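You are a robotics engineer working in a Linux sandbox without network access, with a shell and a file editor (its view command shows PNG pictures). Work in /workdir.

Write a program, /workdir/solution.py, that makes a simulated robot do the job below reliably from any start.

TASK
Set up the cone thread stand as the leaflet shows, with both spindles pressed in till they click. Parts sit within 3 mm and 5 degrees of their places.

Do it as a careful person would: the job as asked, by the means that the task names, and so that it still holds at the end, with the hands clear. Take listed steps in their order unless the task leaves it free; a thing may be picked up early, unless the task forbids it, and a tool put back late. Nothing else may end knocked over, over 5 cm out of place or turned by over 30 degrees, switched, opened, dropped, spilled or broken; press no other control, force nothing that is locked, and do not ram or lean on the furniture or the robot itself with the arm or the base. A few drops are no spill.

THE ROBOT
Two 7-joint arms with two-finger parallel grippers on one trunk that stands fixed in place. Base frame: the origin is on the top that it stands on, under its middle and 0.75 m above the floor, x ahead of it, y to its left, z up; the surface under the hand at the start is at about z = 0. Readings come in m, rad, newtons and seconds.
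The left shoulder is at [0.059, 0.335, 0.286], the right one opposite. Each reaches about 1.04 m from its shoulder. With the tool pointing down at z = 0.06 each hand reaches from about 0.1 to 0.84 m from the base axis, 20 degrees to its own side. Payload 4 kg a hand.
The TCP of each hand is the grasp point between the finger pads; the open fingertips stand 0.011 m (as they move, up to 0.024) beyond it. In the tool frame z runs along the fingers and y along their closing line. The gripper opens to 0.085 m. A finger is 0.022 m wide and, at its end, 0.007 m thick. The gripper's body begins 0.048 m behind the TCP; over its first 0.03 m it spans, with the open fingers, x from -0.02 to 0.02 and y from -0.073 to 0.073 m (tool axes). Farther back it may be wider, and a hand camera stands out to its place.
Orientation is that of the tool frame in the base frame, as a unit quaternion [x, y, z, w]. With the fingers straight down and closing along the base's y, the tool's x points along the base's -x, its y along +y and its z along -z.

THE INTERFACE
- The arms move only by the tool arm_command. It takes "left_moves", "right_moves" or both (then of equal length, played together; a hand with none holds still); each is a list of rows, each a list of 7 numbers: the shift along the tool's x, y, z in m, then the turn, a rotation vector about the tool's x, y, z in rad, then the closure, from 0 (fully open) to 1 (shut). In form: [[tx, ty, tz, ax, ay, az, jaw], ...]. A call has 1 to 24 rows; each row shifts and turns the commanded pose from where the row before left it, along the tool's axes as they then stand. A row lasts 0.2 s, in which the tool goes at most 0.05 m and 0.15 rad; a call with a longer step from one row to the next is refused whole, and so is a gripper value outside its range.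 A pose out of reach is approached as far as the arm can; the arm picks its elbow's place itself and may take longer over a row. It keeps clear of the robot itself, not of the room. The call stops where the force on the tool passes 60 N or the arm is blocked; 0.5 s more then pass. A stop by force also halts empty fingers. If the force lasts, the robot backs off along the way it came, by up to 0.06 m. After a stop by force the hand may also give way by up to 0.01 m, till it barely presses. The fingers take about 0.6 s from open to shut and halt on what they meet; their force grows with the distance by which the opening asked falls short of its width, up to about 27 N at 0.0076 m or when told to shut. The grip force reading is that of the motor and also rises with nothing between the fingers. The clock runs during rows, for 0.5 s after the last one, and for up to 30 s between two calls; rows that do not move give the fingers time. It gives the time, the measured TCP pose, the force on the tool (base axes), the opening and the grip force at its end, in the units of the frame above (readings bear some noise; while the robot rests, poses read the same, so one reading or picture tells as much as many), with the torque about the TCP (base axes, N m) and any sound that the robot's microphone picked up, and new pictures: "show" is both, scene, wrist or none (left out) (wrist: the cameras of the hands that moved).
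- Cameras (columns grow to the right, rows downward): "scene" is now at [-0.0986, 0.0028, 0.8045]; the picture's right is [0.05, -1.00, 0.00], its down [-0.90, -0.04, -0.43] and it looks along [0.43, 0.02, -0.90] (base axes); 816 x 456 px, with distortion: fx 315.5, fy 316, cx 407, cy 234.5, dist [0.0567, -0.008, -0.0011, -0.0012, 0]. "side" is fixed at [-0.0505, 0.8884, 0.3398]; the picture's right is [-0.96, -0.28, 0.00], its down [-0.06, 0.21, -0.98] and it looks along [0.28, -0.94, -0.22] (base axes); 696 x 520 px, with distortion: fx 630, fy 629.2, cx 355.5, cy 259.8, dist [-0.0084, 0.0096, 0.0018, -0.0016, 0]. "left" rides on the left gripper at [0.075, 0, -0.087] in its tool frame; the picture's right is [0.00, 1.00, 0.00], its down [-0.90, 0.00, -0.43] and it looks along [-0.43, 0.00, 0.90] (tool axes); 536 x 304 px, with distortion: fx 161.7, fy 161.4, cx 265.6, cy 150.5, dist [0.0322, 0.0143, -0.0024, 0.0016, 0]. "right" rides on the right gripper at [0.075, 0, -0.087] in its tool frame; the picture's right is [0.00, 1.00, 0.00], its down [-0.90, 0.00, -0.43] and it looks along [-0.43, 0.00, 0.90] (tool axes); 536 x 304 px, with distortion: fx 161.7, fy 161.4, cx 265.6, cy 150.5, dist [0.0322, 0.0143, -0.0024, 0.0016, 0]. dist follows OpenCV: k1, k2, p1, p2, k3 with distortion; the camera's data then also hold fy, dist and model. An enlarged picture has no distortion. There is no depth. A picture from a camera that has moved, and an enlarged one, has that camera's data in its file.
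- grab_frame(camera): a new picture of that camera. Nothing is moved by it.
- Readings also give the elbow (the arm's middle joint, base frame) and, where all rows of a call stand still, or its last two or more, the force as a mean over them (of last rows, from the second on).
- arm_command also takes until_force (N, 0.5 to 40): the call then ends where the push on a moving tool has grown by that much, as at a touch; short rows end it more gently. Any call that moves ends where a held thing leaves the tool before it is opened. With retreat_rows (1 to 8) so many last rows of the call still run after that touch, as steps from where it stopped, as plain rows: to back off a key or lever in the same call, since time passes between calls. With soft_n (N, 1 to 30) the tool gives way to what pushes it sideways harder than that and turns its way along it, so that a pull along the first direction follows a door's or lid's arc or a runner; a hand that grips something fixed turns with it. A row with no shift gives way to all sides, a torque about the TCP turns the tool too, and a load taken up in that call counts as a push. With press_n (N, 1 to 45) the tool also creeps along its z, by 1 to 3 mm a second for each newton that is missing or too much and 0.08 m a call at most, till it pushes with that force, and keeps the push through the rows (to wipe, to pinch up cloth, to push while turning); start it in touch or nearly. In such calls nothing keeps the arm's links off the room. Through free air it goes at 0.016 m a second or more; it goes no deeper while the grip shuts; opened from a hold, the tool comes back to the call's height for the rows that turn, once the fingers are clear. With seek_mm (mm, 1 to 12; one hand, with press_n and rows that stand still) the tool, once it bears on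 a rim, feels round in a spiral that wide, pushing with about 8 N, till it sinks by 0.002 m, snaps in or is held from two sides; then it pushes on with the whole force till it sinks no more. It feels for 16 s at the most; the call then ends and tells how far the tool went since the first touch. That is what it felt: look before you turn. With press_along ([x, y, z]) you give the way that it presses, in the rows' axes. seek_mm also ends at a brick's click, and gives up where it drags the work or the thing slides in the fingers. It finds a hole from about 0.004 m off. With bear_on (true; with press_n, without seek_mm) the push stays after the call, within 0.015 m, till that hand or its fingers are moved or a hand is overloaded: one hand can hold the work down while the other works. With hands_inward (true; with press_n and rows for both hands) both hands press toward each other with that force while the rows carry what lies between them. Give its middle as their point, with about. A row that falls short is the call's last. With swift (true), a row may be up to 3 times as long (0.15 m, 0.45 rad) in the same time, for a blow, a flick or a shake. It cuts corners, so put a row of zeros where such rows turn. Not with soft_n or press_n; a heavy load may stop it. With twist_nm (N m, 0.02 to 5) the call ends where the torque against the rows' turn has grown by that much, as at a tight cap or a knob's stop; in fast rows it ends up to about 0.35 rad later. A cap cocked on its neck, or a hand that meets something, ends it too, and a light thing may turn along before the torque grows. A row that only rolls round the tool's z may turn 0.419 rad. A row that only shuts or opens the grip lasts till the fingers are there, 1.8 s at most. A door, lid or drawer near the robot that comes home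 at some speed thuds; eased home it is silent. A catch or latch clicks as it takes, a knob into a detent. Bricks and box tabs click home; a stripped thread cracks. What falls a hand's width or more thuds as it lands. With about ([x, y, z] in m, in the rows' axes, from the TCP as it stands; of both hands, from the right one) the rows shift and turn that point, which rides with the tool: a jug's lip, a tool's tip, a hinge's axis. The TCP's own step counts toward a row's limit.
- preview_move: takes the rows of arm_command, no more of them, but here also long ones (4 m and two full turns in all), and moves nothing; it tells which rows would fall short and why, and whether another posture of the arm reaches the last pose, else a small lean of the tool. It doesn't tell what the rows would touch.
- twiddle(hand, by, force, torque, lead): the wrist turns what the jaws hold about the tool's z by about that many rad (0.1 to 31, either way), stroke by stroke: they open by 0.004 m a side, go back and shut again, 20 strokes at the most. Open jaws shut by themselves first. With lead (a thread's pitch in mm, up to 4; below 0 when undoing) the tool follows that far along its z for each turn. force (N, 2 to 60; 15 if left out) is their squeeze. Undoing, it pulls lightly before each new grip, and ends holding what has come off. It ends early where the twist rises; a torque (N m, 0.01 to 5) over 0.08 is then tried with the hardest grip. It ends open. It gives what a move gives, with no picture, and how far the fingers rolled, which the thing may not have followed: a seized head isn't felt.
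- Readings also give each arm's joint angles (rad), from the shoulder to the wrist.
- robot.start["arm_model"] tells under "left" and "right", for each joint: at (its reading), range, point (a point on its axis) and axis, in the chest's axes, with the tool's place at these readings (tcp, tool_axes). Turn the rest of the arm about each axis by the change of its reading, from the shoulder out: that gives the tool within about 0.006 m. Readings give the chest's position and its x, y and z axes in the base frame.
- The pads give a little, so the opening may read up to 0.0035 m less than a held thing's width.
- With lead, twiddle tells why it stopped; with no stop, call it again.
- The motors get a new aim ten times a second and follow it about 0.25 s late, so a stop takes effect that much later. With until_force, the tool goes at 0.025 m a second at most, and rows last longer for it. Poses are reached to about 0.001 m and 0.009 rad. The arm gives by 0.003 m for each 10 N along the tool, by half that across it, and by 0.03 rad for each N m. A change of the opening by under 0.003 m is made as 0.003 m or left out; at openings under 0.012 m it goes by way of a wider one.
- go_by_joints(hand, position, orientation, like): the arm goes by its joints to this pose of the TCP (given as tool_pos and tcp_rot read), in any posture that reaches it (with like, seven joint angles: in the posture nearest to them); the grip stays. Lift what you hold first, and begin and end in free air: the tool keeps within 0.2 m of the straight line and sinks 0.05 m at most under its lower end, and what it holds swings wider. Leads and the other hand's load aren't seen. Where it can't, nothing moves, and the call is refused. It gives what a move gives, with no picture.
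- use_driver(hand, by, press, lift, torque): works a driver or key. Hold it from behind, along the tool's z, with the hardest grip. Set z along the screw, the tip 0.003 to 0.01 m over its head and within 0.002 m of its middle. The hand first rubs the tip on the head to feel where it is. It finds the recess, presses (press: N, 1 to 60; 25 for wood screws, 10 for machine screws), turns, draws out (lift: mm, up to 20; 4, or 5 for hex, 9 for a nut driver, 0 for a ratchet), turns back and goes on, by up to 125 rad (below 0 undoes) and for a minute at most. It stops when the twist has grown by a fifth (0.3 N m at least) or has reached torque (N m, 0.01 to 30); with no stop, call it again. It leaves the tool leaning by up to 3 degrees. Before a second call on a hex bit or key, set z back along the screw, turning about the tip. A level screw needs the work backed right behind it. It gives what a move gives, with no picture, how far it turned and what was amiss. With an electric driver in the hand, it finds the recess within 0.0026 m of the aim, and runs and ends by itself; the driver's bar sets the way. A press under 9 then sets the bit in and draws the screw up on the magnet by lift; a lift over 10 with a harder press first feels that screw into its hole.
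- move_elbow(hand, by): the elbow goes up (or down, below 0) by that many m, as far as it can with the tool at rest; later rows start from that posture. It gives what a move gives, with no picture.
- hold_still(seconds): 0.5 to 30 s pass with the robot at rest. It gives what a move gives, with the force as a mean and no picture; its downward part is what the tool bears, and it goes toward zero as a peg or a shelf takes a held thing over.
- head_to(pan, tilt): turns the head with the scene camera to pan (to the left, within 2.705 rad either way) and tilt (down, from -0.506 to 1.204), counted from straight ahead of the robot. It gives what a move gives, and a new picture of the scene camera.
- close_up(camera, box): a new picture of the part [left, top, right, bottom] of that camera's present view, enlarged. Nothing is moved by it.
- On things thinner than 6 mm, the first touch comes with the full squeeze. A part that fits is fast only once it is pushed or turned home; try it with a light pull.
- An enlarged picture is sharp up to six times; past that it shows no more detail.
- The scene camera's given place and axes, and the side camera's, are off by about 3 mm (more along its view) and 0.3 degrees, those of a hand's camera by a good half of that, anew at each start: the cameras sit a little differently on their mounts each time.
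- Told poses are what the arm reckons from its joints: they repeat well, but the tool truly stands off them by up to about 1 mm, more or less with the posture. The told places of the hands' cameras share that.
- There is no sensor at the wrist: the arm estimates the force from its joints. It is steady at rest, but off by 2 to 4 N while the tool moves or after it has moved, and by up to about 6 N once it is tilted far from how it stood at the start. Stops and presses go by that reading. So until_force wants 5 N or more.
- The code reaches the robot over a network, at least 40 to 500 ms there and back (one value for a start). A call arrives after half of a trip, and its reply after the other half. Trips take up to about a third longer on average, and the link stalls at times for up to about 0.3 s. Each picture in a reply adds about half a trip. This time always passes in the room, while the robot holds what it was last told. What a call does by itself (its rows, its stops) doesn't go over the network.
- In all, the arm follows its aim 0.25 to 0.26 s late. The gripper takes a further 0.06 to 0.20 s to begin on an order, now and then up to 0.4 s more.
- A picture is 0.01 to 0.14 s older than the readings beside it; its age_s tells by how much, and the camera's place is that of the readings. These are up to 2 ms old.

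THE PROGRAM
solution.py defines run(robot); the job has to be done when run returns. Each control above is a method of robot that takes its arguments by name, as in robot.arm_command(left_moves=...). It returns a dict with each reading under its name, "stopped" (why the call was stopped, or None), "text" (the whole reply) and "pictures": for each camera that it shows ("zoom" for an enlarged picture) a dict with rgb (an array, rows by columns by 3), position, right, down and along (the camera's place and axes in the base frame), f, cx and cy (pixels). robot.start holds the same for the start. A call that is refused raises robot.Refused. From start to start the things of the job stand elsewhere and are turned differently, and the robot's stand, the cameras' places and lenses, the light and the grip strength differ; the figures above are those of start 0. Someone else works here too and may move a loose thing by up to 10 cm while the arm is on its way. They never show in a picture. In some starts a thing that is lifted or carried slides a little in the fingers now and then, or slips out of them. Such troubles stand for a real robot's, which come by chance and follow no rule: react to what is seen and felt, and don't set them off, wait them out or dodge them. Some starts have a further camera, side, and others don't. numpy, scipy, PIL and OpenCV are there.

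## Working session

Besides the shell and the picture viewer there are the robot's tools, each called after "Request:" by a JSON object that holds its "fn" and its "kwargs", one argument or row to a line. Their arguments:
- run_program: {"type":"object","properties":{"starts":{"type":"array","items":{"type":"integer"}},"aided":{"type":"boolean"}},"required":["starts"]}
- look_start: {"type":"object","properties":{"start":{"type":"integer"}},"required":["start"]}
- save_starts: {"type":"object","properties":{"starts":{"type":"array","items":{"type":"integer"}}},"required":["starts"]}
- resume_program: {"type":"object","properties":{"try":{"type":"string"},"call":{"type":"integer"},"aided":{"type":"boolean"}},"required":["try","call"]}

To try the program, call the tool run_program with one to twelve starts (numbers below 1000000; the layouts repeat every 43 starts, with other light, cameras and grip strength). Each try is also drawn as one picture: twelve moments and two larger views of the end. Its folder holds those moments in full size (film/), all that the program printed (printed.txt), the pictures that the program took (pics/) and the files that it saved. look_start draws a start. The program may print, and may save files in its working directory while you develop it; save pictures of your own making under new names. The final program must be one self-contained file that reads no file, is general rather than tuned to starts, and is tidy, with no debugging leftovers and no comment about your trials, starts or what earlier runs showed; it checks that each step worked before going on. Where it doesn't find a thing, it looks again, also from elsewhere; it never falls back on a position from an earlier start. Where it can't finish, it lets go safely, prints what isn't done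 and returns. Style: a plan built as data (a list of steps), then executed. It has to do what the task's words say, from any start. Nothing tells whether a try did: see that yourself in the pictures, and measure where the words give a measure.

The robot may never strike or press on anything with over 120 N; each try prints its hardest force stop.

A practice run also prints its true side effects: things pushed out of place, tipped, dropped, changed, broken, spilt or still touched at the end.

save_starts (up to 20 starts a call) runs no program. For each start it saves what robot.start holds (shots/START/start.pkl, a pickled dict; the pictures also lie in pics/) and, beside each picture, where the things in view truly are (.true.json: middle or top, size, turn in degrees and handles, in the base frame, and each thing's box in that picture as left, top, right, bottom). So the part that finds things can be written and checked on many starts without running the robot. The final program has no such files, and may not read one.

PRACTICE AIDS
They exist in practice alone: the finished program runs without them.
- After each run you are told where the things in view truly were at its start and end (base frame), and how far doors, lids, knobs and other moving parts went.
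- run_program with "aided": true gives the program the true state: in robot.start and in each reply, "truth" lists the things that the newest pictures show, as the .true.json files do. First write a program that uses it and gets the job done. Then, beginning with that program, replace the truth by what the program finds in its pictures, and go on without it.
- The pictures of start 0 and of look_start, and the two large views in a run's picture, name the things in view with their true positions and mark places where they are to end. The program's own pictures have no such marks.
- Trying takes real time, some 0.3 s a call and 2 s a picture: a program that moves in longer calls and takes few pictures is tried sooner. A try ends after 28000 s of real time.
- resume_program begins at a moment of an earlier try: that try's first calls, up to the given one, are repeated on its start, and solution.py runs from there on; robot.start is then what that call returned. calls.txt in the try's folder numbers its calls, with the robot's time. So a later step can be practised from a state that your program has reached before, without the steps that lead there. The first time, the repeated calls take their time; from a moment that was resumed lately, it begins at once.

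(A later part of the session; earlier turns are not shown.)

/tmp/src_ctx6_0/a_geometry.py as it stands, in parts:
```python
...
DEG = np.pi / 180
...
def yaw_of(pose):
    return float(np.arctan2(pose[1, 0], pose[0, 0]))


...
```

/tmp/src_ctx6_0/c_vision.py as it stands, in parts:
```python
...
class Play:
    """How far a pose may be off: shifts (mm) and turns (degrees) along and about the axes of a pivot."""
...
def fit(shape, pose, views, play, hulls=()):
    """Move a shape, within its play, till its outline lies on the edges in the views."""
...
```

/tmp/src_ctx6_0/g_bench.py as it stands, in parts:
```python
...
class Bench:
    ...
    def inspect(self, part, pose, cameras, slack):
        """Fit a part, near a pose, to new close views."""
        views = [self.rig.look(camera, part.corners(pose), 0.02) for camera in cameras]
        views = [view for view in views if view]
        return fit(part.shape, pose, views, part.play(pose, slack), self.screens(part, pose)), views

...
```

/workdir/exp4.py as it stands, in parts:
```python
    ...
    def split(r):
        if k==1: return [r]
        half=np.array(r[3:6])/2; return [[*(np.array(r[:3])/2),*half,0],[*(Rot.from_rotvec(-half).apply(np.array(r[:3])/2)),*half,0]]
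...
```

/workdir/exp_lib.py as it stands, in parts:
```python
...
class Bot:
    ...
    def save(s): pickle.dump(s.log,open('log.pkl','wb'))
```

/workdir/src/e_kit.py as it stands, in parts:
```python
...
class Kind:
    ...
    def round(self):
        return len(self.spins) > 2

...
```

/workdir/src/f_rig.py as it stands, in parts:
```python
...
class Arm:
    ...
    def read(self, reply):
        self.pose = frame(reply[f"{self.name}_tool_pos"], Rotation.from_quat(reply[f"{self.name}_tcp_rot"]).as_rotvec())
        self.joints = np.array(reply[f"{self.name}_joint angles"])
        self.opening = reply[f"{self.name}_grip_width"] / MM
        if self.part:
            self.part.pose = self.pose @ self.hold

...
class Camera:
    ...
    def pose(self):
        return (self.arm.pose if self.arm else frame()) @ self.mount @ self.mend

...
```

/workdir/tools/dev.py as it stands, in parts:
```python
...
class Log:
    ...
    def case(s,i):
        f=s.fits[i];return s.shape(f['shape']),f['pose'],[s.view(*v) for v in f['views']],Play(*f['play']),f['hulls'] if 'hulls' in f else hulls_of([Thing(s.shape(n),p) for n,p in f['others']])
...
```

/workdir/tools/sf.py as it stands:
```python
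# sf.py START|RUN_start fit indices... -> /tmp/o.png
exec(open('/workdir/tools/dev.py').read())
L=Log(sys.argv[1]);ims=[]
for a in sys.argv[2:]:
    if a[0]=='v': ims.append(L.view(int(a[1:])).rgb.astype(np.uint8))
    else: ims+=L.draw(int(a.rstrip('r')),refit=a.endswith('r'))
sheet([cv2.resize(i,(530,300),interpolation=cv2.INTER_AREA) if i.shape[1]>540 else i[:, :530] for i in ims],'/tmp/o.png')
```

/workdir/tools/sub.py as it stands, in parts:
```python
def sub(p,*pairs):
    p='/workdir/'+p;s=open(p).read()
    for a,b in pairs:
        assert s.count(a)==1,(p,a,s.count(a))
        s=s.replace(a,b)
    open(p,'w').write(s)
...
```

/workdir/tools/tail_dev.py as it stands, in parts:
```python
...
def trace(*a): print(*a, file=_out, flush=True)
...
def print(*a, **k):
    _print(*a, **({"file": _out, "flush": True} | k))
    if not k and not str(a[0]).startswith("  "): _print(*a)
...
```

View /tmp/o.png

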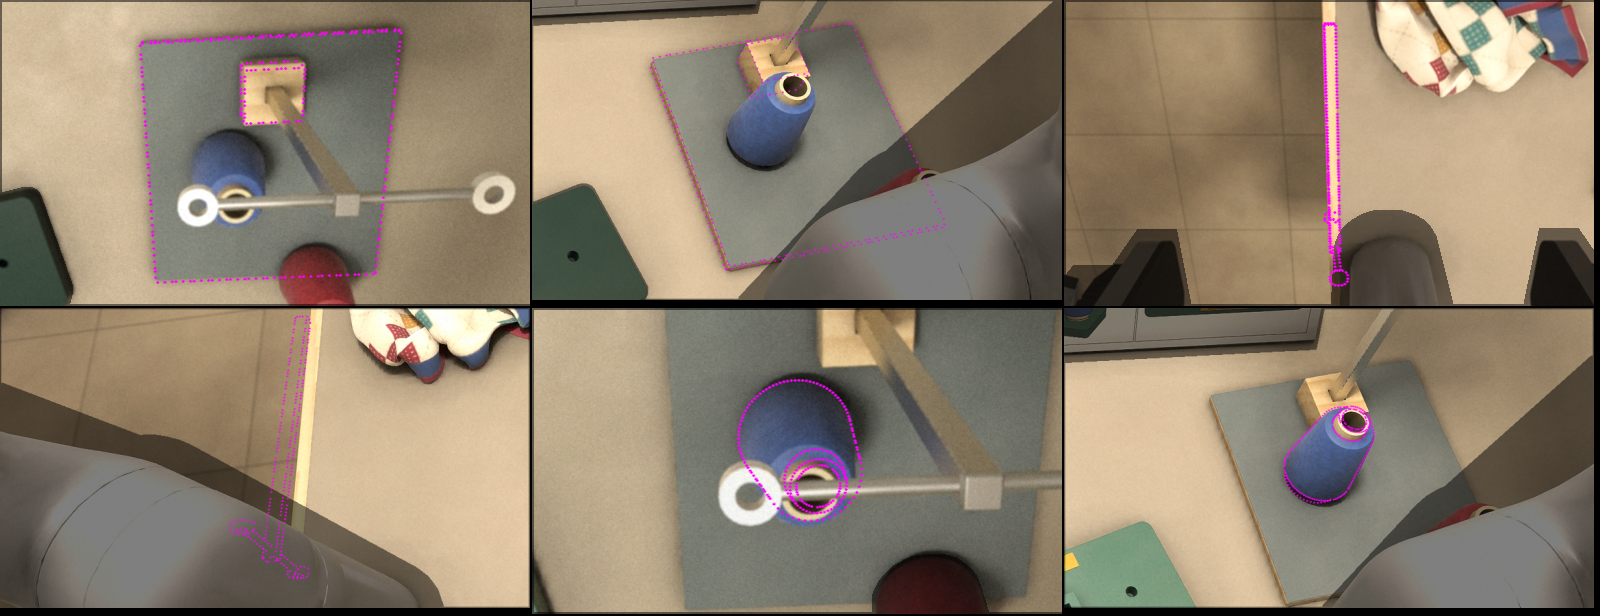

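```bash
cd /workdir && cat > tools/merits.py <<'E'
# survey 'spot' scores, true vs false, from traces
import glob,re,pickle,numpy as np,collections,json
T={'BASE':'thread stand base','SPINDLE_BOARD':'spindle board','MAST_BOARD':'thread cone board','MAST':'guide mast','SPINDLE':'spindle','RED_CONE':'thread cone','BLUE_CONE':'thread cone','HOLDER':'cone holder','LEAFLET':'thread stand leaflet'}
res=collections.defaultdict(list);seen=set()
for d in sorted(glob.glob('runs/0[12][0-9]_start*'),reverse=True):
    n=int(d.split('start')[1])
    try: txt=open(d+'/trace.txt').read()
    except: continue
    if 'surveyed' not in txt or n in seen or int(d[5:8])<15: continue
    seen.add(n)
    tr=[]
    for f in glob.glob(f'shots/{n%43}/pics/*.true.json'):
        j=json.load(open(f)); tr+=j if isinstance(j,list) else j.get('things',[])
    for m in re.finditer(r'spot (\w+) \[.*?\] q([\d.]+)/([\d.]+) .*? at \[(.*?)\].*lean ([\d.]+)',txt.split('surveyed')[0]):
        k=m[1];p=np.array(m[4].split(),float)/1000
        c=[np.linalg.norm(np.array(t['centre'][:2])-p[:2]) for t in tr if t['name']==T[k]]
        ok=bool(c) and min(c)<(0.06 if 'CONE' in k else 0.03)
        res[k].append((ok,float(m[3]),float(m[2]),d[5:]))
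for k,v in res.items():
    t=sorted(x[1:] for x in v if x[0]);f=sorted((x[1:] for x in v if not x[0]),reverse=True)
    print(k,len(t),'true low',t[:5],'\n     ',len(f),'false high',f[:4])
E
python3 tools/merits.py
```

```text
LEAFLET 46 true low [(0.68, 0.91, '016_start19'), (0.75, 0.91, '016_start9'), (0.77, 0.94, '020_start63'), (0.84, 0.85, '019_start47'), (0.85, 0.93, '017_start5')] 
      0 false high []
BASE 46 true low [(0.74, 0.76, '019_start47'), (0.76, 0.77, '019_start58'), (0.77, 0.77, '020_start59'), (0.77, 0.78, '025_start82'), (0.77, 0.79, '016_start1')] 
      0 false high []
SPINDLE_BOARD 49 true low [(0.49, 0.51, '020_start63'), (0.52, 0.54, '020_start63'), (0.53, 0.56, '025_start80'), (0.6, 0.63, '025_start80'), (0.62, 0.65, '025_start79')] 
      7 false high [(0.54, 0.58, '020_start63'), (0.53, 0.53, '025_start79'), (0.52, 0.55, '020_start63'), (0.52, 0.53, '025_start79')]
MAST_BOARD 54 true low [(0.34, 0.41, '018_start4'), (0.35, 0.42, '018_start4'), (0.53, 0.6, '020_start59'), (0.55, 0.61, '020_start66'), (0.55, 0.63, '018_start4')] 
      0 false high []
MAST 45 true low [(0.69, 0.69, '025_start77'), (0.71, 0.71, '025_start74'), (0.72, 0.72, '015_start27'), (0.73, 0.73, '018_start14'), (0.73, 0.73, '018_start4')] 
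      1 false high [(0.64, 0.64, '025_start54')]
SPINDLE 92 true low [(0.62, 0.62, '020_start63'), (0.64, 0.64, '015_start42'), (0.66, 0.66, '015_start35'), (0.66, 0.66, '020_start63'), (0.67, 0.67, '020_start68')] 
      8 false high [(0.68, 0.68, '020_start63'), (0.68, 0.68, '020_start63'), (0.52, 0.52, '020_start63'), (0.51, 0.51, '020_start63')]
RED_CONE 59 true low [(0.21, 0.24, '019_start52'), (0.23, 0.25, '015_start42'), (0.24, 0.26, '015_start42'), (0.25, 0.26, '019_start52'), (0.26, 0.3, '019_start52')] 
      3 false high [(0.24, 0.26, '020_start59'), (0.19, 0.22, '020_start59'), (0.15, 0.2, '015_start27')]
BLUE_CONE 71 true low [(0.18, 0.27, '016_start19'), (0.19, 0.23, '018_start3'), (0.2, 0.24, '025_start81'), (0.2, 0.25, '025_start81'), (0.21, 0.24, '018_start3')] 
      5 false high [(0.28, 0.33, '025_start54'), (0.28, 0.3, '018_start11'), (0.25, 0.28, '018_start11'), (0.17, 0.19, '025_start54')]
HOLDER 96 true low [(0.22, 0.38, '019_start47'), (0.28, 0.42, '019_start47'), (0.28, 0.42, '019_start47'), (0.31, 0.4, '019_start47'), (0.65, 0.72, '025_start80')] 
      0 false high []
```

```bash
cd /workdir && for r in 020_start63 025_start79 025_start80 018_start4 020_start59 020_start66; do echo == $r; sed -E 's/ +/ /g; s/\[ /[/g' runs/$r/trace.txt | awk '/surveyed/{exit} {print}' | grep -E "spot (SPINDLE|MAST)" | cut -c1-140; done; python3 - <<'E'
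import json,glob
for n in (20,36,37):
    for f in glob.glob(f'/workdir/shots/{n}/pics/*scene*.true.json'):
        j=json.load(open(f)); j=j if isinstance(j,list) else j['things']
        print(n,[(t['name'],t['centre'],t['yaw']) for t in j if 'board' in t['name'] or 'spindle' in t['name']])
E
```

```text
== 020_start63
 fit41 spot SPINDLE_BOARD ['s11', 'l12'] q0.54/0.52 [0.55 0.53] [0.89 1. ] at [258.3 379.5 -0.3] moved [-0.2 0. -0.2] lean 0.0
 fit42 spot SPINDLE_BOARD ['s13', 'l14'] q0.51/0.49 [0.5 0.53] [0.89 1. ] at [258.7 379.8 -0.8] moved [0.2 0.4 -0.6] lean 0.0
 fit43 spot SPINDLE_BOARD ['s15', 'r16'] q0.58/0.54 [0.59 0.57] [1. 1.] at [244. -85.7 -0.4] moved [-2.7 0.8 -0.3] lean 0.1
 fit44 spot SPINDLE_BOARD ['s17', 'r18'] q0.55/0.52 [0.55 0.55] [1. 1.] at [244. -86. -0.4] moved [-2.6 0.4 -0.3] lean 0.1
 fit61 spot MAST_BOARD ['s19', 'r20'] q0.75/0.73 [0.77 0.73] [1. 1.] at [244.2 -75.8 -1. ] moved [-2.4 0.4 -0.9] lean 0.1
 fit62 spot MAST ['s21', 'r22'] q0.75/0.75 [0.79 0.72] [1. 1.] at [305.6 -77.9 8.4] moved [1.5 -2. 1.3] lean 0.3
 fit109 spot SPINDLE ['s23', 'l24'] q0.68/0.68 [0.85 0.51] [1. 1.] at [272.2 96.4 9.2] moved [-0.4 3.5 1.5] lean 90.0
 fit112 spot SPINDLE ['s25', 'r26'] q0.51/0.51 [0.47 0.54] [1. 1.] at [154.2 -166.1 6.1] moved [-3.3 3.1 -5.5] lean 89.6
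 fit115 spot SPINDLE ['s27', 'r28'] q0.51/0.51 [0.49 0.54] [1. 1.] at [152.3 -165.2 3.6] moved [-3.1 2.3 -4. ] lean 89.9
 fit118 spot SPINDLE ['l29', 's30'] q0.66/0.66 [0.76 0.56] [1. 1.] at [308. 398.2 6.3] moved [-1.8 -0.8 2.8] lean 1.0
 fit165 spot SPINDLE ['s31', 'l32'] q0.68/0.68 [0.85 0.51] [1. 1.] at [276. 94.8 9.5] moved [3.4 1.8 1.9] lean 90.1
 fit168 spot SPINDLE ['s33', 'r34'] q0.50/0.50 [0.49 0.51] [1. 1.] at [158.2 -169.7 13.3] moved [0.8 -0.5 1.7] lean 89.9
 fit171 spot SPINDLE ['s35', 'r36'] q0.52/0.52 [0.48 0.56] [1. 1.] at [152.4 -165.3 3.7] moved [-3.1 2.2 -3.8] lean 89.9
 fit174 spot SPINDLE ['s37', 'r38'] q0.49/0.49 [0.48 0.5 ] [1. 1.] at [187.8 -169.2 12.1] moved [0.4 0.5 0.8] lean 90.0
 fit177 spot SPINDLE ['s39', 'r40'] q0.48/0.48 [0.47 0.5 ] [1. 1.] at [185.8 -165.5 4.3] moved [0.2 2.4 -3. ] lean 89.8
 fit180 spot SPINDLE ['l41', 's42'] q0.62/0.62 [0.55 0.69] [1. 1.] at [292.7 445.2 4.7] moved [0. -1.5 1.6] lean 1.2
 fit265 spot SPINDLE_BOARD ['s55', 'l56'] q0.78/0.78 [0.82 0.75] [0.8 0.97] at [259.6 379.8 -0.4] moved [0.2 1.9 -0.3] lean 0.1
== 025_start79
 fit41 spot SPINDLE_BOARD ['s11', 'l12'] q0.65/0.62 [0.64 0.66] [1. 1.] at [332.6 339.7 -0. ] moved [-1.8 2.1 0.2] lean 0.0
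 fit42 spot SPINDLE_BOARD ['s13', 'r14'] q0.53/0.53 [0.52 0.54] [1. 1.] at [308.4 -157.9 0.1] moved [0.2 0.7 0.2] lean 0.0
 fit43 spot SPINDLE_BOARD ['s15', 'r16'] q0.53/0.52 [0.59 0.46] [1. 1.] at [308.5 -137.1 0.1] moved [-2.5 -3.5 0.3] lean 0.0
 fit44 spot SPINDLE_BOARD ['s17', 'r18'] q0.49/0.49 [0.46 0.53] [1. 1.] at [308.3 -157.9 0.1] moved [0.1 -1.3 0.2] lean 0.0
 fit61 spot MAST_BOARD ['s19', 'r20'] q0.73/0.73 [0.79 0.68] [1. 1.] at [308.6 -146.3 -0.6] moved [-2.4 -0.6 -0.5] lean 0.0
 fit62 spot MAST ['r21', 's22'] q0.78/0.78 [0.74 0.83] [1. 1.] at [367.7 -145.4 6.7] moved [-0.8 1.2 -0.7] lean 0.3
 fit63 spot SPINDLE ['l23', 's24'] q0.79/0.79 [0.95 0.63] [1. 1.] at [385.2 338. 8.4] moved [-2.4 -1. 0.4] lean 1.5
 fit64 spot SPINDLE ['l25', 's26'] q0.78/0.78 [0.89 0.67] [1. 1.] at [387.2 389.4 9. ] moved [-1. 0.3 1. ] lean 0.3
== 025_start80
 fit41 spot SPINDLE_BOARD ['s11', 'l12'] q0.63/0.60 [0.61 0.64] [1. 1.] at [303.7 335.3 -0.2] moved [-10.2 5.1 -0.2] lean 0.1
 fit42 spot SPINDLE_BOARD ['s13', 'l14'] q0.56/0.53 [0.57 0.55] [1. 1.] at [303.3 335.3 -0.4] moved [-10.7 5.1 -0.4] lean 0.1
 fit43 spot SPINDLE_BOARD ['s15', 'r16'] q0.50/0.49 [0.54 0.46] [1. 1.] at [327.4 -155.9 -0.1] moved [-3.4 0.2 -0.2] lean 0.1
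 fit44 spot SPINDLE_BOARD ['s17', 'r18'] q0.47/0.38 [0.47 0.47] [1. 1.] at [328.1 -152.9 -0.4] moved [-3.5 -0.4 -0.4] lean 0.0
 fit61 spot MAST_BOARD ['s19', 'r20'] q0.73/0.69 [0.74 0.73] [1. 1.] at [333.4 -145.1 0.1] moved [-3.7 7. 0.1] lean 0.1
 fit62 spot MAST ['r21', 's22'] q0.74/0.74 [0.67 0.83] [1. 0.91] at [390.3 -159.4 8.7] moved [-1.6 -0.6 0.6] lean 0.4
 fit63 spot SPINDLE ['l23', 's24'] q0.74/0.74 [0.84 0.65] [1. 1.] at [357.9 334.2 7. ] moved [-0.8 -0.9 -0.8] lean 1.7
 fit64 spot SPINDLE ['l25', 's26'] q0.73/0.73 [0.82 0.63] [1. 1.] at [358.2 385. 8.1] moved [-0.7 -0.1 0.3] lean 0.6
== 018_start4
 fit41 spot SPINDLE_BOARD ['s11', 'l12'] q0.69/0.68 [0.66 0.72] [1. 1.] at [297.2 240.3 0.4] moved [0.1 -0.2 0.2] lean 0.1
 fit58 spot MAST_BOARD ['s13', 'r14'] q0.69/0.63 [0.67 0.71] [1. 1.] at [291.6 -243.3 -0.6] moved [-0.8 -1.3 -0.3] lean 0.0
 fit59 spot MAST_BOARD ['s15', 'r16'] q0.63/0.55 [0.6 0.65] [1. 1.] at [291.4 -243.5 -0.3] moved [-1.9 2.1 -0.4] lean 0.1
 fit60 spot MAST_BOARD ['s17', 'r18'] q0.41/0.34 [0.31 0.5 ] [1. 1.] at [296.6 -238. 0.1] moved [2.5 3. 0. ] lean 0.0
 fit61 spot MAST_BOARD ['s19', 'r20'] q0.42/0.35 [0.32 0.52] [1. 1.] at [295.3 -238.1 0. ] moved [-2. -1.7 0. ] lean 0.0
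 fit62 spot MAST ['r21', 's22'] q0.73/0.73 [0.64 0.82] [1. 1.] at [350.5 -240.7 7.1] moved [-1.1 0.6 -0.4] lean 0.2
 fit63 spot SPINDLE ['s23', 'l24'] q0.76/0.76 [0.74 0.77] [1. 1.] at [348.4 251.2 8.8] moved [-2.2 -2. 0.4] lean 0.7
 fit64 spot SPINDLE ['s25', 'l26'] q0.78/0.78 [0.7 0.86] [1. 1.] at [335.3 299. 8.6] moved [-3.5 -2.8 0.2] lean 2.5
== 020_start59
 fit41 spot SPINDLE_BOARD ['s11', 'l12'] q0.72/0.71 [0.75 0.7 ] [1. 1.] at [257. 36.2 -0.5] moved [3. 0.6 -0.7] lean 0.1
 fit58 spot MAST_BOARD ['s13', 'r14'] q0.64/0.62 [0.63 0.65] [0.71 1. ] at [257.1 -443.7 -0.4] moved [0.4 -0.6 -0.3] lean 0.1
 fit59 spot MAST_BOARD ['s15', 'r16'] q0.60/0.53 [0.6 0.6] [0.59 1. ] at [257.5 -443.7 -0.4] moved [-2.6 -0.7 -0.4] lean 0.0
 fit60 spot MAST ['r17', 's18'] q0.73/0.73 [0.76 0.7 ] [1. 1.] at [316.8 -445.3 6.8] moved [-0.3 -1.1 -1. ] lean 0.3
 fit61 spot SPINDLE ['s19', 'l20'] q0.71/0.71 [0.73 0.69] [1. 1.] at [310.3 35.5 7.3] moved [-1.7 -0.8 -0.3] lean 0.8
 fit62 spot SPINDLE ['s21', 'l22'] q0.74/0.74 [0.73 0.75] [1. 1.] at [310.6 85.5 7.5] moved [-1.2 -0.8 -0.1] lean 0.6
== 020_start66
 fit41 spot SPINDLE_BOARD ['s11', 'l12'] q0.76/0.76 [0.74 0.79] [1. 1.] at [302.6 89.8 -0.8] moved [-5. 4.3 -0.8] lean 0.1
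 fit58 spot MAST_BOARD ['s13', 'r14'] q0.68/0.61 [0.71 0.66] [0.86 1. ] at [288.3 -404.2 -0.4] moved [-2.9 -0.4 -0.4] lean 0.1
 fit59 spot MAST_BOARD ['s15', 'r16'] q0.61/0.55 [0.59 0.63] [0.86 1. ] at [288.1 -404.5 -0.3] moved [-3.2 -0.4 -0.3] lean 0.1
 fit60 spot MAST ['r17', 's18'] q0.78/0.78 [0.79 0.77] [1. 1.] at [349.4 -407.2 7.9] moved [1.2 -0.1 0.2] lean 0.2
 fit61 spot SPINDLE ['s19', 'l20'] q0.74/0.74 [0.74 0.75] [1. 1.] at [358. 87.9 6.5] moved [0.4 -1.2 -0.8] lean 0.9
 fit62 spot SPINDLE ['s21', 'l22'] q0.72/0.72 [0.65 0.78] [1. 1.] at [358.9 138.2 5.6] moved [0.7 -1. -1.6] lean 0.5
20 [('spindle', [0.294, 0.445, 0.051], -71.0), ('spindle', [0.31, 0.398, 0.051], -71.0), ('spindle board', [0.258, 0.38, 0.012], -71.0), ('thread cone board', [0.244, -0.076, 0.017], -90.0)]
36 [('spindle', [0.388, 0.389, 0.051], -91.0), ('spindle', [0.387, 0.339, 0.051], -91.0), ('thread cone board', [0.308, -0.146, 0.017], -90.0), ('spindle board', [0.332, 0.34, 0.012], -91.0)]
37 [('spindle', [0.36, 0.385, 0.051], -90.0), ('spindle', [0.36, 0.335, 0.051], -90.0), ('spindle board', [0.305, 0.335, 0.012], -90.0), ('thread cone board', [0.331, -0.144, 0.017], -103.0)]
```

```bash
cd /workdir && python3 tools/sf.py 020_start63 41 265 && cp /tmp/o.png /tmp/o1.png && python3 tools/sf.py 025_start80 41 && python3 -c "
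from PIL import Image
a=Image.open('/tmp/o1.png');b=Image.open('/tmp/o.png');a.paste(b.crop((0,0,1064,302)),(532,304));a.save('/tmp/o.png')"
```

```text
(no output)
```

View /tmp/o.png

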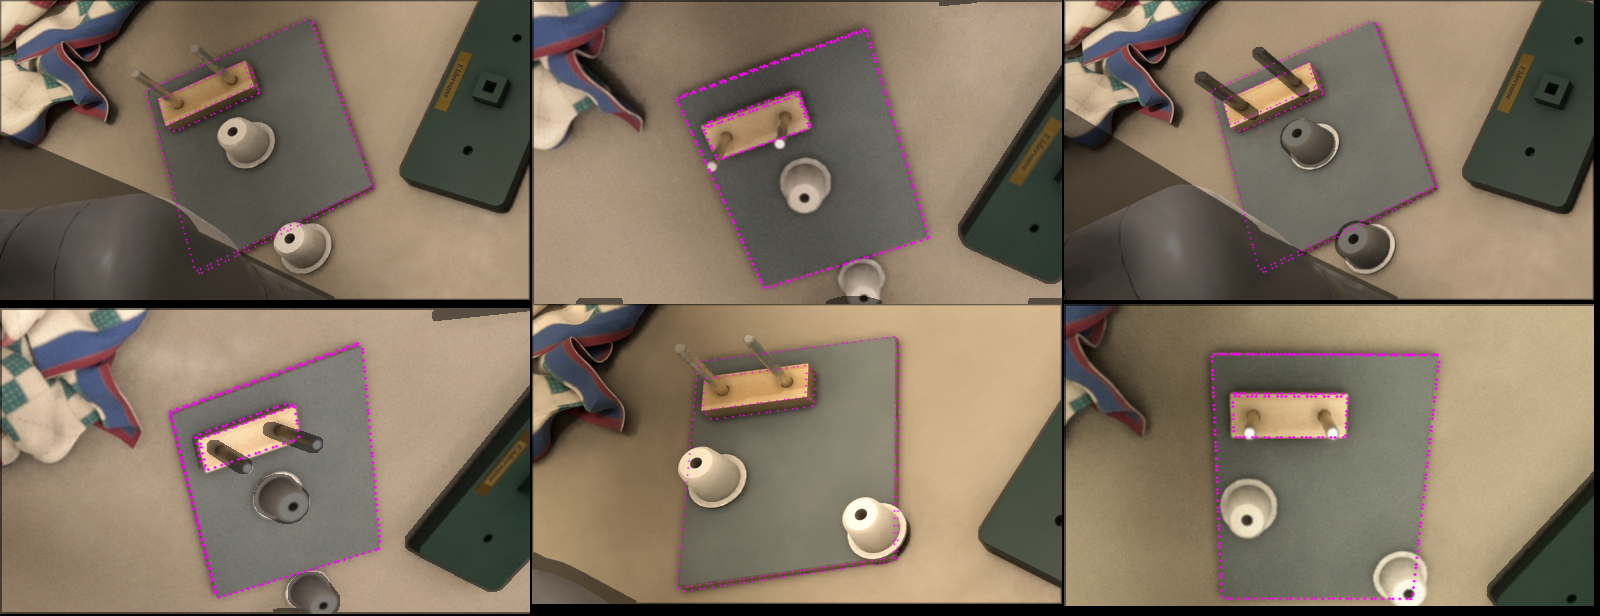

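```bash
cd /workdir && cat > /tmp/t.py <<'E'
exec(open('/workdir/tools/dev.py').read())
for r in ('020_start63','025_start79','025_start80','018_start4','020_start59','020_start66','025_start54'):
    L=Log(r)
    for i,f in enumerate(L.fits):
        if f['who']=='spot' and 'BOARD' in f['shape']:
            sh,p,vs,pl,ot=L.case(i);m=fit(sh,p,vs,pl,ot);out=[m.likeness];ys=[yaw_of(m.pose)/DEG]
            for s in (2,1):
                m=fit(sh,m.pose,vs,Play((s,s,0.5),(0.1,0.1,0.6*s),m.pose),ot);out.append(m.likeness);ys.append(yaw_of(m.pose)/DEG)
            print(r,i,f['shape'],np.round(out,2),round(m.quality,2),np.round(ys,1),np.round(m.pose[:3,3]*1000,1),[round(v.doubt*1000,1) for v in vs])
E
OMP_NUM_THREADS=1 timeout 500 python3 /tmp/t.py
```

```text
020_start63 41 SPINDLE_BOARD [0.52 0.53 0.52] 0.53 [-70.4 -70.4 -70.4] [258.3 379.5  -0.7] [2.0, 1.0]
020_start63 42 SPINDLE_BOARD [0.49 0.5  0.52] 0.54 [109.4 109.4 109.4] [258.5 380.1  -1.9] [2.0, 1.0]
020_start63 43 SPINDLE_BOARD [0.54 0.55 0.55] 0.59 [-90.1 -90.1 -90.1] [244.1 -85.6  -0.9] [2.0, 1.0]
020_start63 44 SPINDLE_BOARD [0.52 0.51 0.52] 0.55 [89.9 89.9 89.9] [244.1 -85.6  -0.9] [2.0, 1.0]
020_start63 61 MAST_BOARD [0.73 0.74 0.74] 0.77 [-90.2 -90.2 -90.2] [244.3 -75.5  -2. ] [2.0, 1.0]
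020_start63 265 SPINDLE_BOARD [0.78 0.77 0.76] 0.76 [-70.6 -70.6 -70.6] [259.4 379.4  -0.8] [2.0, 1.0]
025_start79 41 SPINDLE_BOARD [0.62 0.62 0.63] 0.66 [-90.7 -90.8 -90.8] [331.2 339.8  -0.5] [2.0, 1.0]
025_start79 42 SPINDLE_BOARD [0.53 0.54 0.54] 0.54 [-90.4 -90.4 -90.4] [ 308.3 -157.7    0.3] [2.0, 1.0]
025_start79 43 SPINDLE_BOARD [0.52 0.53 0.53] 0.53 [-90.4 -90.4 -90.4] [ 308.5 -137.5    0.5] [2.0, 1.0]
025_start79 44 SPINDLE_BOARD [0.49 0.48 0.48] 0.49 [89.6 89.6 89.6] [ 308.4 -156.2    0.4] [2.0, 1.0]
025_start79 61 MAST_BOARD [0.73 0.74 0.75] 0.75 [-90.3 -90.3 -90.3] [ 307.5 -146.1   -1.9] [2.0, 1.0]
025_start80 41 SPINDLE_BOARD [0.6  0.61 0.62] 0.65 [-90.1 -90.1 -90.2] [303.4 335.5  -0.7] [2.0, 1.0]
025_start80 42 SPINDLE_BOARD [0.53 0.55 0.54] 0.57 [89.9 89.8 89.7] [303.2 335.6  -1. ] [2.0, 1.0]
025_start80 43 SPINDLE_BOARD [0.49 0.51 0.51] 0.52 [-103.3 -103.3 -103.3] [ 327.6 -154.9   -0.7] [2.0, 1.0]
025_start80 44 SPINDLE_BOARD [0.38 0.38 0.41] 0.5 [76.6 76.6 76.7] [ 327.9 -152.8   -1.2] [2.0, 1.0]
025_start80 61 MAST_BOARD [0.69 0.67 0.68] 0.73 [-103.2 -103.4 -103.4] [ 330.3 -143.6   -0.9] [2.0, 1.0]
018_start4 41 SPINDLE_BOARD [0.68 0.69 0.7 ] 0.7 [-76.4 -76.4 -76.4] [297.3 240.3   0.6] [2.0, 1.0]
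018_start4 58 MAST_BOARD [0.63 0.63 0.63] 0.69 [-88.1 -88.1 -88.1] [ 291.6 -243.3   -0.9] [2.0, 1.0]
018_start4 59 MAST_BOARD [0.55 0.56 0.56] 0.64 [91.9 91.9 91.9] [ 291.4 -243.3   -0.7] [2.0, 1.0]
018_start4 60 MAST_BOARD [0.34 0.34 0.34] 0.41 [-178. -178. -178.] [ 295.2 -238.1    0.1] [2.0, 1.0]
018_start4 61 MAST_BOARD [0.35 0.35 0.35] 0.42 [1.9 1.9 1.9] [ 295.2 -238.     0.1] [2.0, 1.0]
020_start59 41 SPINDLE_BOARD [0.71 0.72 0.73] 0.74 [-89.9 -89.9 -89.9] [257.1  36.   -1.4] [2.0, 1.0]
020_start59 58 MAST_BOARD [0.62 0.59 0.6 ] 0.64 [-90.5 -90.1 -90.1] [ 257.  -444.1   -0.9] [2.0, 1.0]
020_start59 59 MAST_BOARD [0.53 0.54 0.58] 0.64 [90. 90. 90.] [ 257.3 -443.8   -1. ] [2.0, 1.0]
020_start66 41 SPINDLE_BOARD [0.76 0.78 0.79] 0.79 [-90.7 -90.7 -90.7] [302.9  89.7  -1.8] [2.0, 1.0]
020_start66 58 MAST_BOARD [0.61 0.63 0.65] 0.73 [-92.7 -92.7 -92.7] [ 288.2 -404.4   -1.2] [2.0, 1.0]
020_start66 59 MAST_BOARD [0.55 0.56 0.57] 0.64 [87.3 87.3 87.3] [ 288.1 -404.6   -0.8] [2.0, 1.0]
025_start54 41 SPINDLE_BOARD [0.79 0.79 0.79] 0.79 [-90.1 -90.1 -90.1] [254.8  35.9  -0.6] [2.0, 1.0]
025_start54 58 MAST_BOARD [0.55 0.51 0.52] 0.61 [-87.1 -87.1 -87.1] [ 273.3 -442.3   -0.9] [1.0, 2.0]
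025_start54 159 MAST_BOARD [0.59 0.58 0.61] 0.71 [-87.2 -87.2 -87.2] [ 274.4 -441.7   -1. ] [1.0, 2.0]
025_start54 160 MAST_BOARD [0.57 0.57 0.58] 0.68 [92.8 92.9 92.9] [ 273.  -441.7   -1.4] [1.0, 2.0]
```

```bash
cd /workdir && python3 - <<'E'
from PIL import Image
import glob
fs=['shots/0/pics/000_scene.png','shots/0/pics/000_side.png','shots/11/pics/000_scene.png','shots/36/pics/000_scene.png']
fs=[f if glob.glob(f) else glob.glob(f.replace('000_','*'))[0] for f in fs]
m=Image.new('RGB',(1632,980))
for f,p in zip(fs,[(0,0),(816,0),(0,522),(816,522)]): m.paste(Image.open(f),p)
m.save('/tmp/o.png')
E
python3 - <<'E'
import re,glob,numpy as np
lo=[];
for f in glob.glob('/workdir/runs/0[12][0-9]_start*/trace.txt'):
    P=np.array([[float(x) for x in m.groups()] for m in re.finditer(r'\} \[(-?[\d.]+), (-?[\d.]+), (-?[\d.]+)\] F',open(f).read())])
    if len(P): lo.append((P[:,1].min(),P[:,1].max(),P[:,0].max(),P[:,0].min(),f.split('/')[-2]))
print(sorted(lo)[:6]);print(sorted(lo,key=lambda r:-r[1])[:4]);print(sorted(lo,key=lambda r:-r[2])[:4])
E
```

```text
[(np.float64(-0.8235), np.float64(0.37), np.float64(0.5012), np.float64(0.0684), '023_start66'), (np.float64(-0.7785), np.float64(0.3704), np.float64(0.6609), np.float64(0.1751), '013_start30'), (np.float64(-0.7565), np.float64(0.37), np.float64(0.6235), np.float64(0.1136), '019_start56'), (np.float64(-0.6974), np.float64(0.3701), np.float64(0.5424), np.float64(0.0941), '015_start27'), (np.float64(-0.694), np.float64(0.3703), np.float64(0.4873), np.float64(0.1569), '020_start59'), (np.float64(-0.6624), np.float64(0.3704), np.float64(0.5425), np.float64(0.1753), '013_start27')]
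[(np.float64(-0.6455), np.float64(0.5973), np.float64(0.443), np.float64(0.1216), '017_start22'), (np.float64(-0.5811), np.float64(0.581), np.float64(0.5084), np.float64(0.2908), '018_start14'), (np.float64(-0.5808), np.float64(0.5808), np.float64(0.5313), np.float64(0.105), '025_start54'), (np.float64(-0.5806), np.float64(0.5807), np.float64(0.437), np.float64(0.1991), '020_start54')]
[(np.float64(-0.3708), np.float64(0.3744), np.float64(0.7569), np.float64(0.1104), '013_start35'), (np.float64(-0.4427), np.float64(0.3709), np.float64(0.7471), np.float64(0.1715), '018_start4'), (np.float64(-0.7785), np.float64(0.3704), np.float64(0.6609), np.float64(0.1751), '013_start30'), (np.float64(-0.7565), np.float64(0.37), np.float64(0.6235), np.float64(0.1136), '019_start56')]
```

View /tmp/o.png

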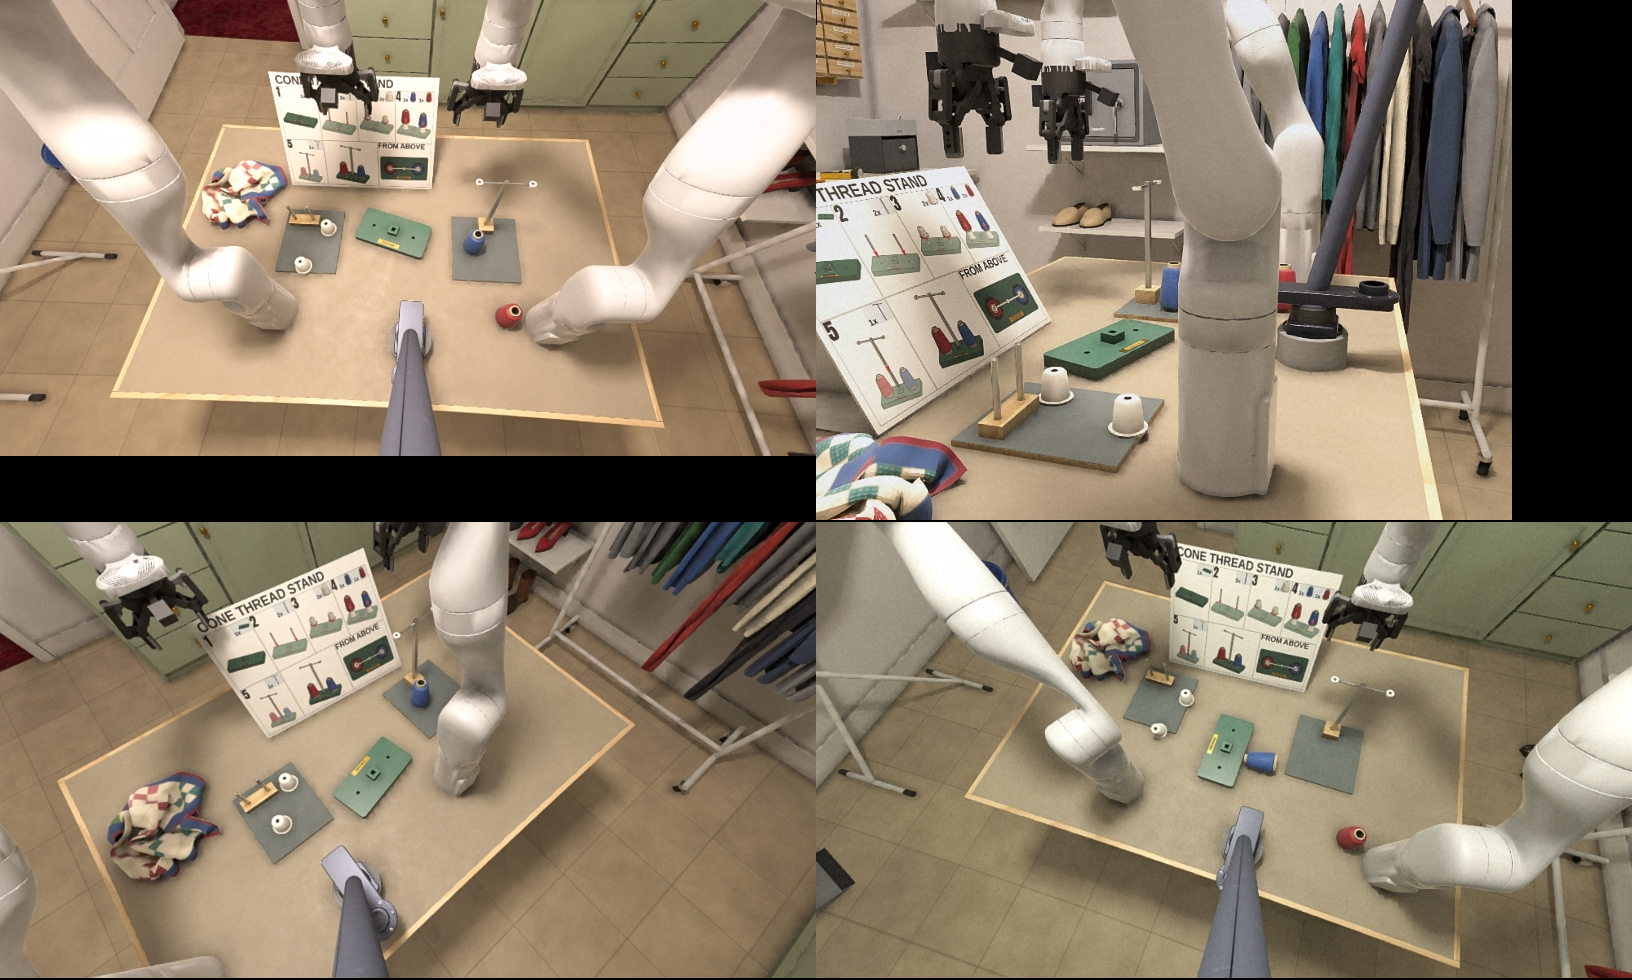

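```bash
cd /workdir && cp -r src /tmp/src_ctx7_0 && cat tools/sub.py && python3 - <<'E'
exec(open('/workdir/tools/sub.py').read())
import inspect; print(inspect.signature(sub))
E
grep -n "search(" tools/*.py | head; sed -n 1,200p tools/kin.py
```

```text
def sub(p,*pairs):
    p='/workdir/'+p;s=open(p).read()
    for a,b in pairs:
        assert s.count(a)==1,(p,a,s.count(a))
        s=s.replace(a,b)
    open(p,'w').write(s)
def between(p,a,b,new):
    p='/workdir/'+p;s=open(p).read();i=s.index(a);j=s.index(b,i) if b else len(s);open(p,'w').write(s[:i]+new+s[j:])
(p, *pairs)
tools/tr.py:9:            q=float(re.search(r' q([\d.]+)',l).group(1))
tools/tr.py:12:            if ('preview' in l and 'every row' not in l) or 'out of reach' in l or '-m' in sys.argv or re.search('heard: (?!snap)',l) or ('stopped' in l and 'as much as was asked' not in l): print('  ',l[:330])
# kinematic harness: kin.py mode seeds...   mode: plain | drop:KIND | move
exec(open('/workdir/tools/dev.py').read())
import json,traceback
_p=print
def layout(s,rng):
    T={}
    for f in glob.glob(f'/workdir/shots/{s}/pics/*.true.json'):
        for t in json.load(open(f))['things']: T[(t['name'],tuple(t['centre']))]=t
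    g=lambda n:[t for k,t in T.items() if k[0]==n]
    W={}
    W['leaflet']=[tpose(g('thread stand leaflet')[0])];W['base']=[tpose(g('thread stand base')[0])]
    W['spindle board']=[tpose(g('spindle board')[0])];W['mast board']=[tpose(g('thread cone board')[0])]
    W['mast']=[W['mast board'][0]@frame([0,.06,.008])]
    W['spindle']=[W['spindle board'][0]@frame([x,.055,.008]) for x in (0,-.05)]
    def rp(t,c):
        if t['tilt']<3: return frame(np.array(t['centre'])-c*MM*UP)
        h=rng.uniform(0,7)
        if 55<t['tilt']<80: d=W['base'][0][:2,3]-t['centre'][:2]; l=carry(inverse(W['base'][0]),t['centre']); h=yaw_of(W['base'][0])-np.sign(l[1])*np.pi/2
        return frame(t['centre'],h*UP)@frame(turn=(0,t['tilt']*DEG,0))@frame(-c*MM*UP)
    c=[rp(t,42.5) for t in g('thread cone')]
    while len(c)<2: c.append(frame([.2,-.45,0]))
    if rng.random()<.5: c=c[::-1]
    W['red cone']=c[:1];W['blue cone']=c[1:2];W['holder']=[rp(t,18.5) for t in g('cone holder')]
    return W
class Fake:
    class Refused(Exception): pass
    def __init__(s,n): s.start=pickle.load(open(f'/workdir/shots/{n}/start.pkl','rb'));s.t=0
def trial(n,mode,seed=0,verbose=False):
    rng=np.random.default_rng(n*100+seed);W=layout(n,rng)
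    if seed==0:
        for f in sorted(glob.glob(f'/workdir/runs/*_start{n}/survey.pkl'))[-1:]:
            S=pickle.load(open(f,'rb'))
            for name in ('red cone','blue cone','holder'):
                if all(k for m,k,p in S if m==name): W[name]=[p for m,k,p in S if m==name]
    robot=Fake(n);job=Job(robot);rig,bench=job.rig,job.bench
    true={p:W[p.name].pop(0) for p in bench.parts};log=[];st=dict(left=1 if ':' in mode else 0,rows=0,worst=1,who='')
    want=mode.split(':')[-1].replace('_',' ')
    def scatter(part,at,spread):
        for _ in range(500):
            k=part.kind;stance={HOLDER:[frame(),resting(103,18,[0],18)[0],resting(103,18,[0],18)[0],resting(180,18.5,[0],18.5)[0]],MAST:[k.stances[0]]*4+[frame(),resting(73,43,[0],130)[0]]}.get(k,k.stances)
            stance=stance[rng.integers(len(stance))] if not mode.startswith('move') else at_height(spun(0)@frame(turn=turn_between(frame(),true[part]))@frame(),true[part][2,3])
            p=frame([*(at[:2]+rng.normal(size=2)*spread),0],rng.uniform(0,7)*UP)@stance
            oth=[Thing(o.shape,true[o]) for o in bench.parts if o is not part]
            solid=oth+rig.head+[rod(a.chain.shoulder*[1,1,0],a.chain.shoulder,46) for a in rig.arms]
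            free=lambda q:gaps(placed(part.shape.balls,q[None]),solid).min()>-0.0005
            for dz in (0,.008,.02):
                q=shifted(p,dz*UP)
                decked=lambda q:any(o.distance(part.middle(q)[:3,3]*[1,1,0]+(dz-.002)*UP)<0 for o in oth[1:4])
                if dz and not decked(q):
                    continue
                if mode.startswith('roll') and free(q):
                    if lean_of(q)<1: continue
                    if part.kind is not MAST:
                        way=unit(np.cross(q[:3,2],UP))*rng.choice([-1,1]);hit=False
                        for _ in range(150):
                            if not free(shifted(q,.001*way)): hit=True;break
                            q=shifted(q,.001*way)
                        if not hit or dz and not decked(q): break
                        for _ in range(600*(rng.random()<.7)):
                            m=part.middle(q)[:3,3];r=frame(m+way*rng.uniform(0,.001),rng.normal()*.03*UP)@frame(-m)@q
                            if free(r) and np.linalg.norm(np.cross(r[:3,2],UP)@way)>.6: q=r
                if free(q) and .06<q[0,3]<.5: true[part]=q;log.append('>%s %s lean %d'%(part.name,np.round(part.middle(q)[:2,3],2),lean_of(q)/DEG));return
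    def play(arm,poses,**o):
        for i,pose in enumerate(poses):
            if o:
                b=placed(fingers(round(arm.opening)).balls,pose[None])
                if arm.part: b=np.concatenate([b,placed(arm.part.shape.balls,(pose@arm.hold)[None])],1)
                if min((b[...,2]-b[...,3]).min(),gaps(b[:,:len(fingers(round(arm.opening)).balls)],[Thing(p.shape,true[p]) for p in bench.parts if p.kind.deck]).min())<0.0003 and pose[2,3]<arm.pose[2,3]-1e-5: return True
            (q,),(ok,)=arm.chain.solve(pose[None],arm.joints[None]);st['rows']+=1
            if not ok or arm.chain.margin(q)<0: raise Trouble(f'{arm.name} fell short {np.round(q,1)}')
            step=(pose-arm.pose)[:3,3];arm.pose,arm.joints=pose,q
            if 'shove' in [f.name for f in traceback.extract_stack()[-5:-1]] and abs(step[2])<1e-4 and o:
                for p in bench.parts:
                    for _ in range(10):
                        if p.kind.grips and p.seat is None and gaps(placed(fingers(0).balls,pose[None]),[Thing(p.shape,true[p])]).min()<0: true[p]=shifted(true[p],step/5)
            oth=[Thing(p.shape,true[p]) for p in bench.parts if p is not arm.part]
            r=job.planner.room(arm,pose[None],q[None],arm.opening,oth)[0][1:]
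            if r.min()<st['worst'] and arm.asked>=arm.opening-1 or arm.part and r.min()<st['worst']: st['worst']=r.min();st['who']=(['self']+[p.name for p in bench.parts if p is not arm.part])[r.argmin()]+'@'+'.'.join(f.name for f in traceback.extract_stack()[-5:-1])
            if arm.part:
                true[arm.part]=arm.part.pose=pose@arm.hold
                if mode[:4] in('drop','roll') and st['left'] and arm.part.name==want and len(poses)>5 and not o and (rng.random()<.08 or i==len(poses)-1):
                    st['left']-=1;part,arm.part=arm.part,None;part.known=False;scatter(part,part.middle()[:3,3],.04);arm.asked=arm.opening=min(85,arm.gripped+20);raise Trouble('slipped')
        return False
    def set_fingers(arm,w):
        arm.asked=float(np.clip(w,0,85));arm.opening=w+14 if sys._getframe(1).f_code.co_name=='grip' else arm.asked
    def spot(part,views): bench.put(part,true[part]);return True
    def follow(part,cams,slack):
        if mode.startswith('move') and st['left'] and part.name==want:
            st['left']-=1;part.known=False;old=true[part];scatter(part,old[:3,3],.05);raise Trouble('moved')
    def lower(arm,mouth,h): rig.go(arm,shifted(arm.pose,(h-arm.part.pose[2,3])*UP),.02);rig.clicked=True;return True
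    rig.play,rig.set_fingers,bench.spot,bench.follow,job.lower=play,set_fingers,spot,follow,lower
    rig.reaches=lambda *a:True;rig.swing=lambda arm,q:(log.append('SWING'),setattr(arm,'joints',q),setattr(arm,'pose',arm.chain.forward(q)[2][0]));rig.calibrate=rig.turn_head=rig.look=lambda *a:None
    bench.gauge=lambda part,arm,pl:Match(true[part],np.zeros(6),np.ones(1),np.ones(1),np.ones(1))
    globals()['print']=lambda *a:None if str(a[0]).startswith(('  ','done')) else log.append(' '.join(map(str,a)).split(': ')[-1] if not str(a[0]).startswith('not done') else 'FAIL')
    J=Job;globals()['Job']=lambda r:job;t=time.process_time()
    g=job.grip
    def grip(arm,part,grasp):
        g(arm,part,grasp)
        if verbose: log.append('[%s %s tilt %d cost %.1f]'%(arm.name[0],part.name,lean_of(grasp.pose@DOWN)/DEG,grasp.cost))
    job.grip=grip
    pd=job.put_down
    def put_down(arm,*a):
        S=dict(n=n,true=[true[p] for p in bench.parts],seat=[p.seat for p in bench.parts],held=[(x.pose,x.joints,x.opening,bench.parts.index(x.part) if x.part else None,x.hold) for x in rig.arms])
        k=len(job.planner.dead_ends);r=pd(arm,*a)
        pass
        if 'pd' not in st and sys._getframe(1).f_code.co_name=='insert': st['pd']=1;pickle.dump(S,open('/tmp/kin_%d_%d.pkl'%(n,seed+100),'wb'))
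        return r
    job.put_down=put_down
    sh=job.shove
    def shove(part):
        a=true[part];r=sh(part);log.append('SHOVE %s %d'%(r,1000*apart(a,true[part])[0]));return r
    job.shove=shove
    whole=list(PLAN)
    if ':' in mode:
        idx=[i for i,s_ in enumerate(PLAN) if next(p for p in bench.parts if p.kind is s_.kind).name==want]
        first=idx[rng.integers(len(idx))]
        for s_ in PLAN[:first]:
            p=next(p for p in bench.parts if p.kind is s_.kind and p.seat is None);p.seat=s_.seat;true[p]=true[bench.base]@s_.seat
        for p in bench.parts:
            if p.kind.grips and p.seat is None and p.name!=want and first>1 and gaps(placed(p.shape.balls,true[p][None]),[Thing(o.shape,true[o]) for o in bench.parts if o.seat is not None]).min()<.004: true[p]=frame([.16,0,0])
        PLAN[:]=PLAN[first:idx[-1]+1]
    try: run(robot)
    except Exception: traceback.print_exc()
    globals()['Job']=J;globals()['print']=_p;PLAN[:]=whole
    short=[k+('*%d'%len(v) if len(v)>1 else '') for k,v in ((k,list(v)) for k,v in itertools.groupby(log))]
    pickle.dump(dict(n=n,true=[true[p] for p in bench.parts],seat=[p.seat for p in bench.parts],held=[(a.pose,a.joints,a.opening,bench.parts.index(a.part) if a.part else None,a.hold) for a in rig.arms]),open('/tmp/kin_%d_%d.pkl'%(n,seed),'wb'))
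    return dict(ok='FAIL' not in log,text='%d/%d %s cpu %.0f rows %d gap %.1f %s | %s'%(n,seed,mode,time.process_time()-t,st['rows'],st['worst']*1000,st['who'],'; '.join(short)[:420]),log=log,worst=st['worst'])
def star(a): return trial(*a)
if __name__=='__main__':
    from multiprocessing import Pool
    mode=sys.argv[1];jobs=[(int(a.split('/')[0]),mode,int((a+'/0').split('/')[1]),'-v' in sys.argv) for a in sys.argv[2:] if a[0]!='-'] or [(n,mode,0,'-v' in sys.argv) for n in range(43)]
    R=[]
    with Pool(2) as P:
      for r in P.imap_unordered(star,jobs):
        R.append(r)
        if '-v' in sys.argv or not r['ok'] or len(r['log'])>(4 if ':' in mode else 0) or r['worst']<-0.002: _p(r['text'],flush=True)
    _p('ok',sum(r['ok'] for r in R),'of',len(R))
```

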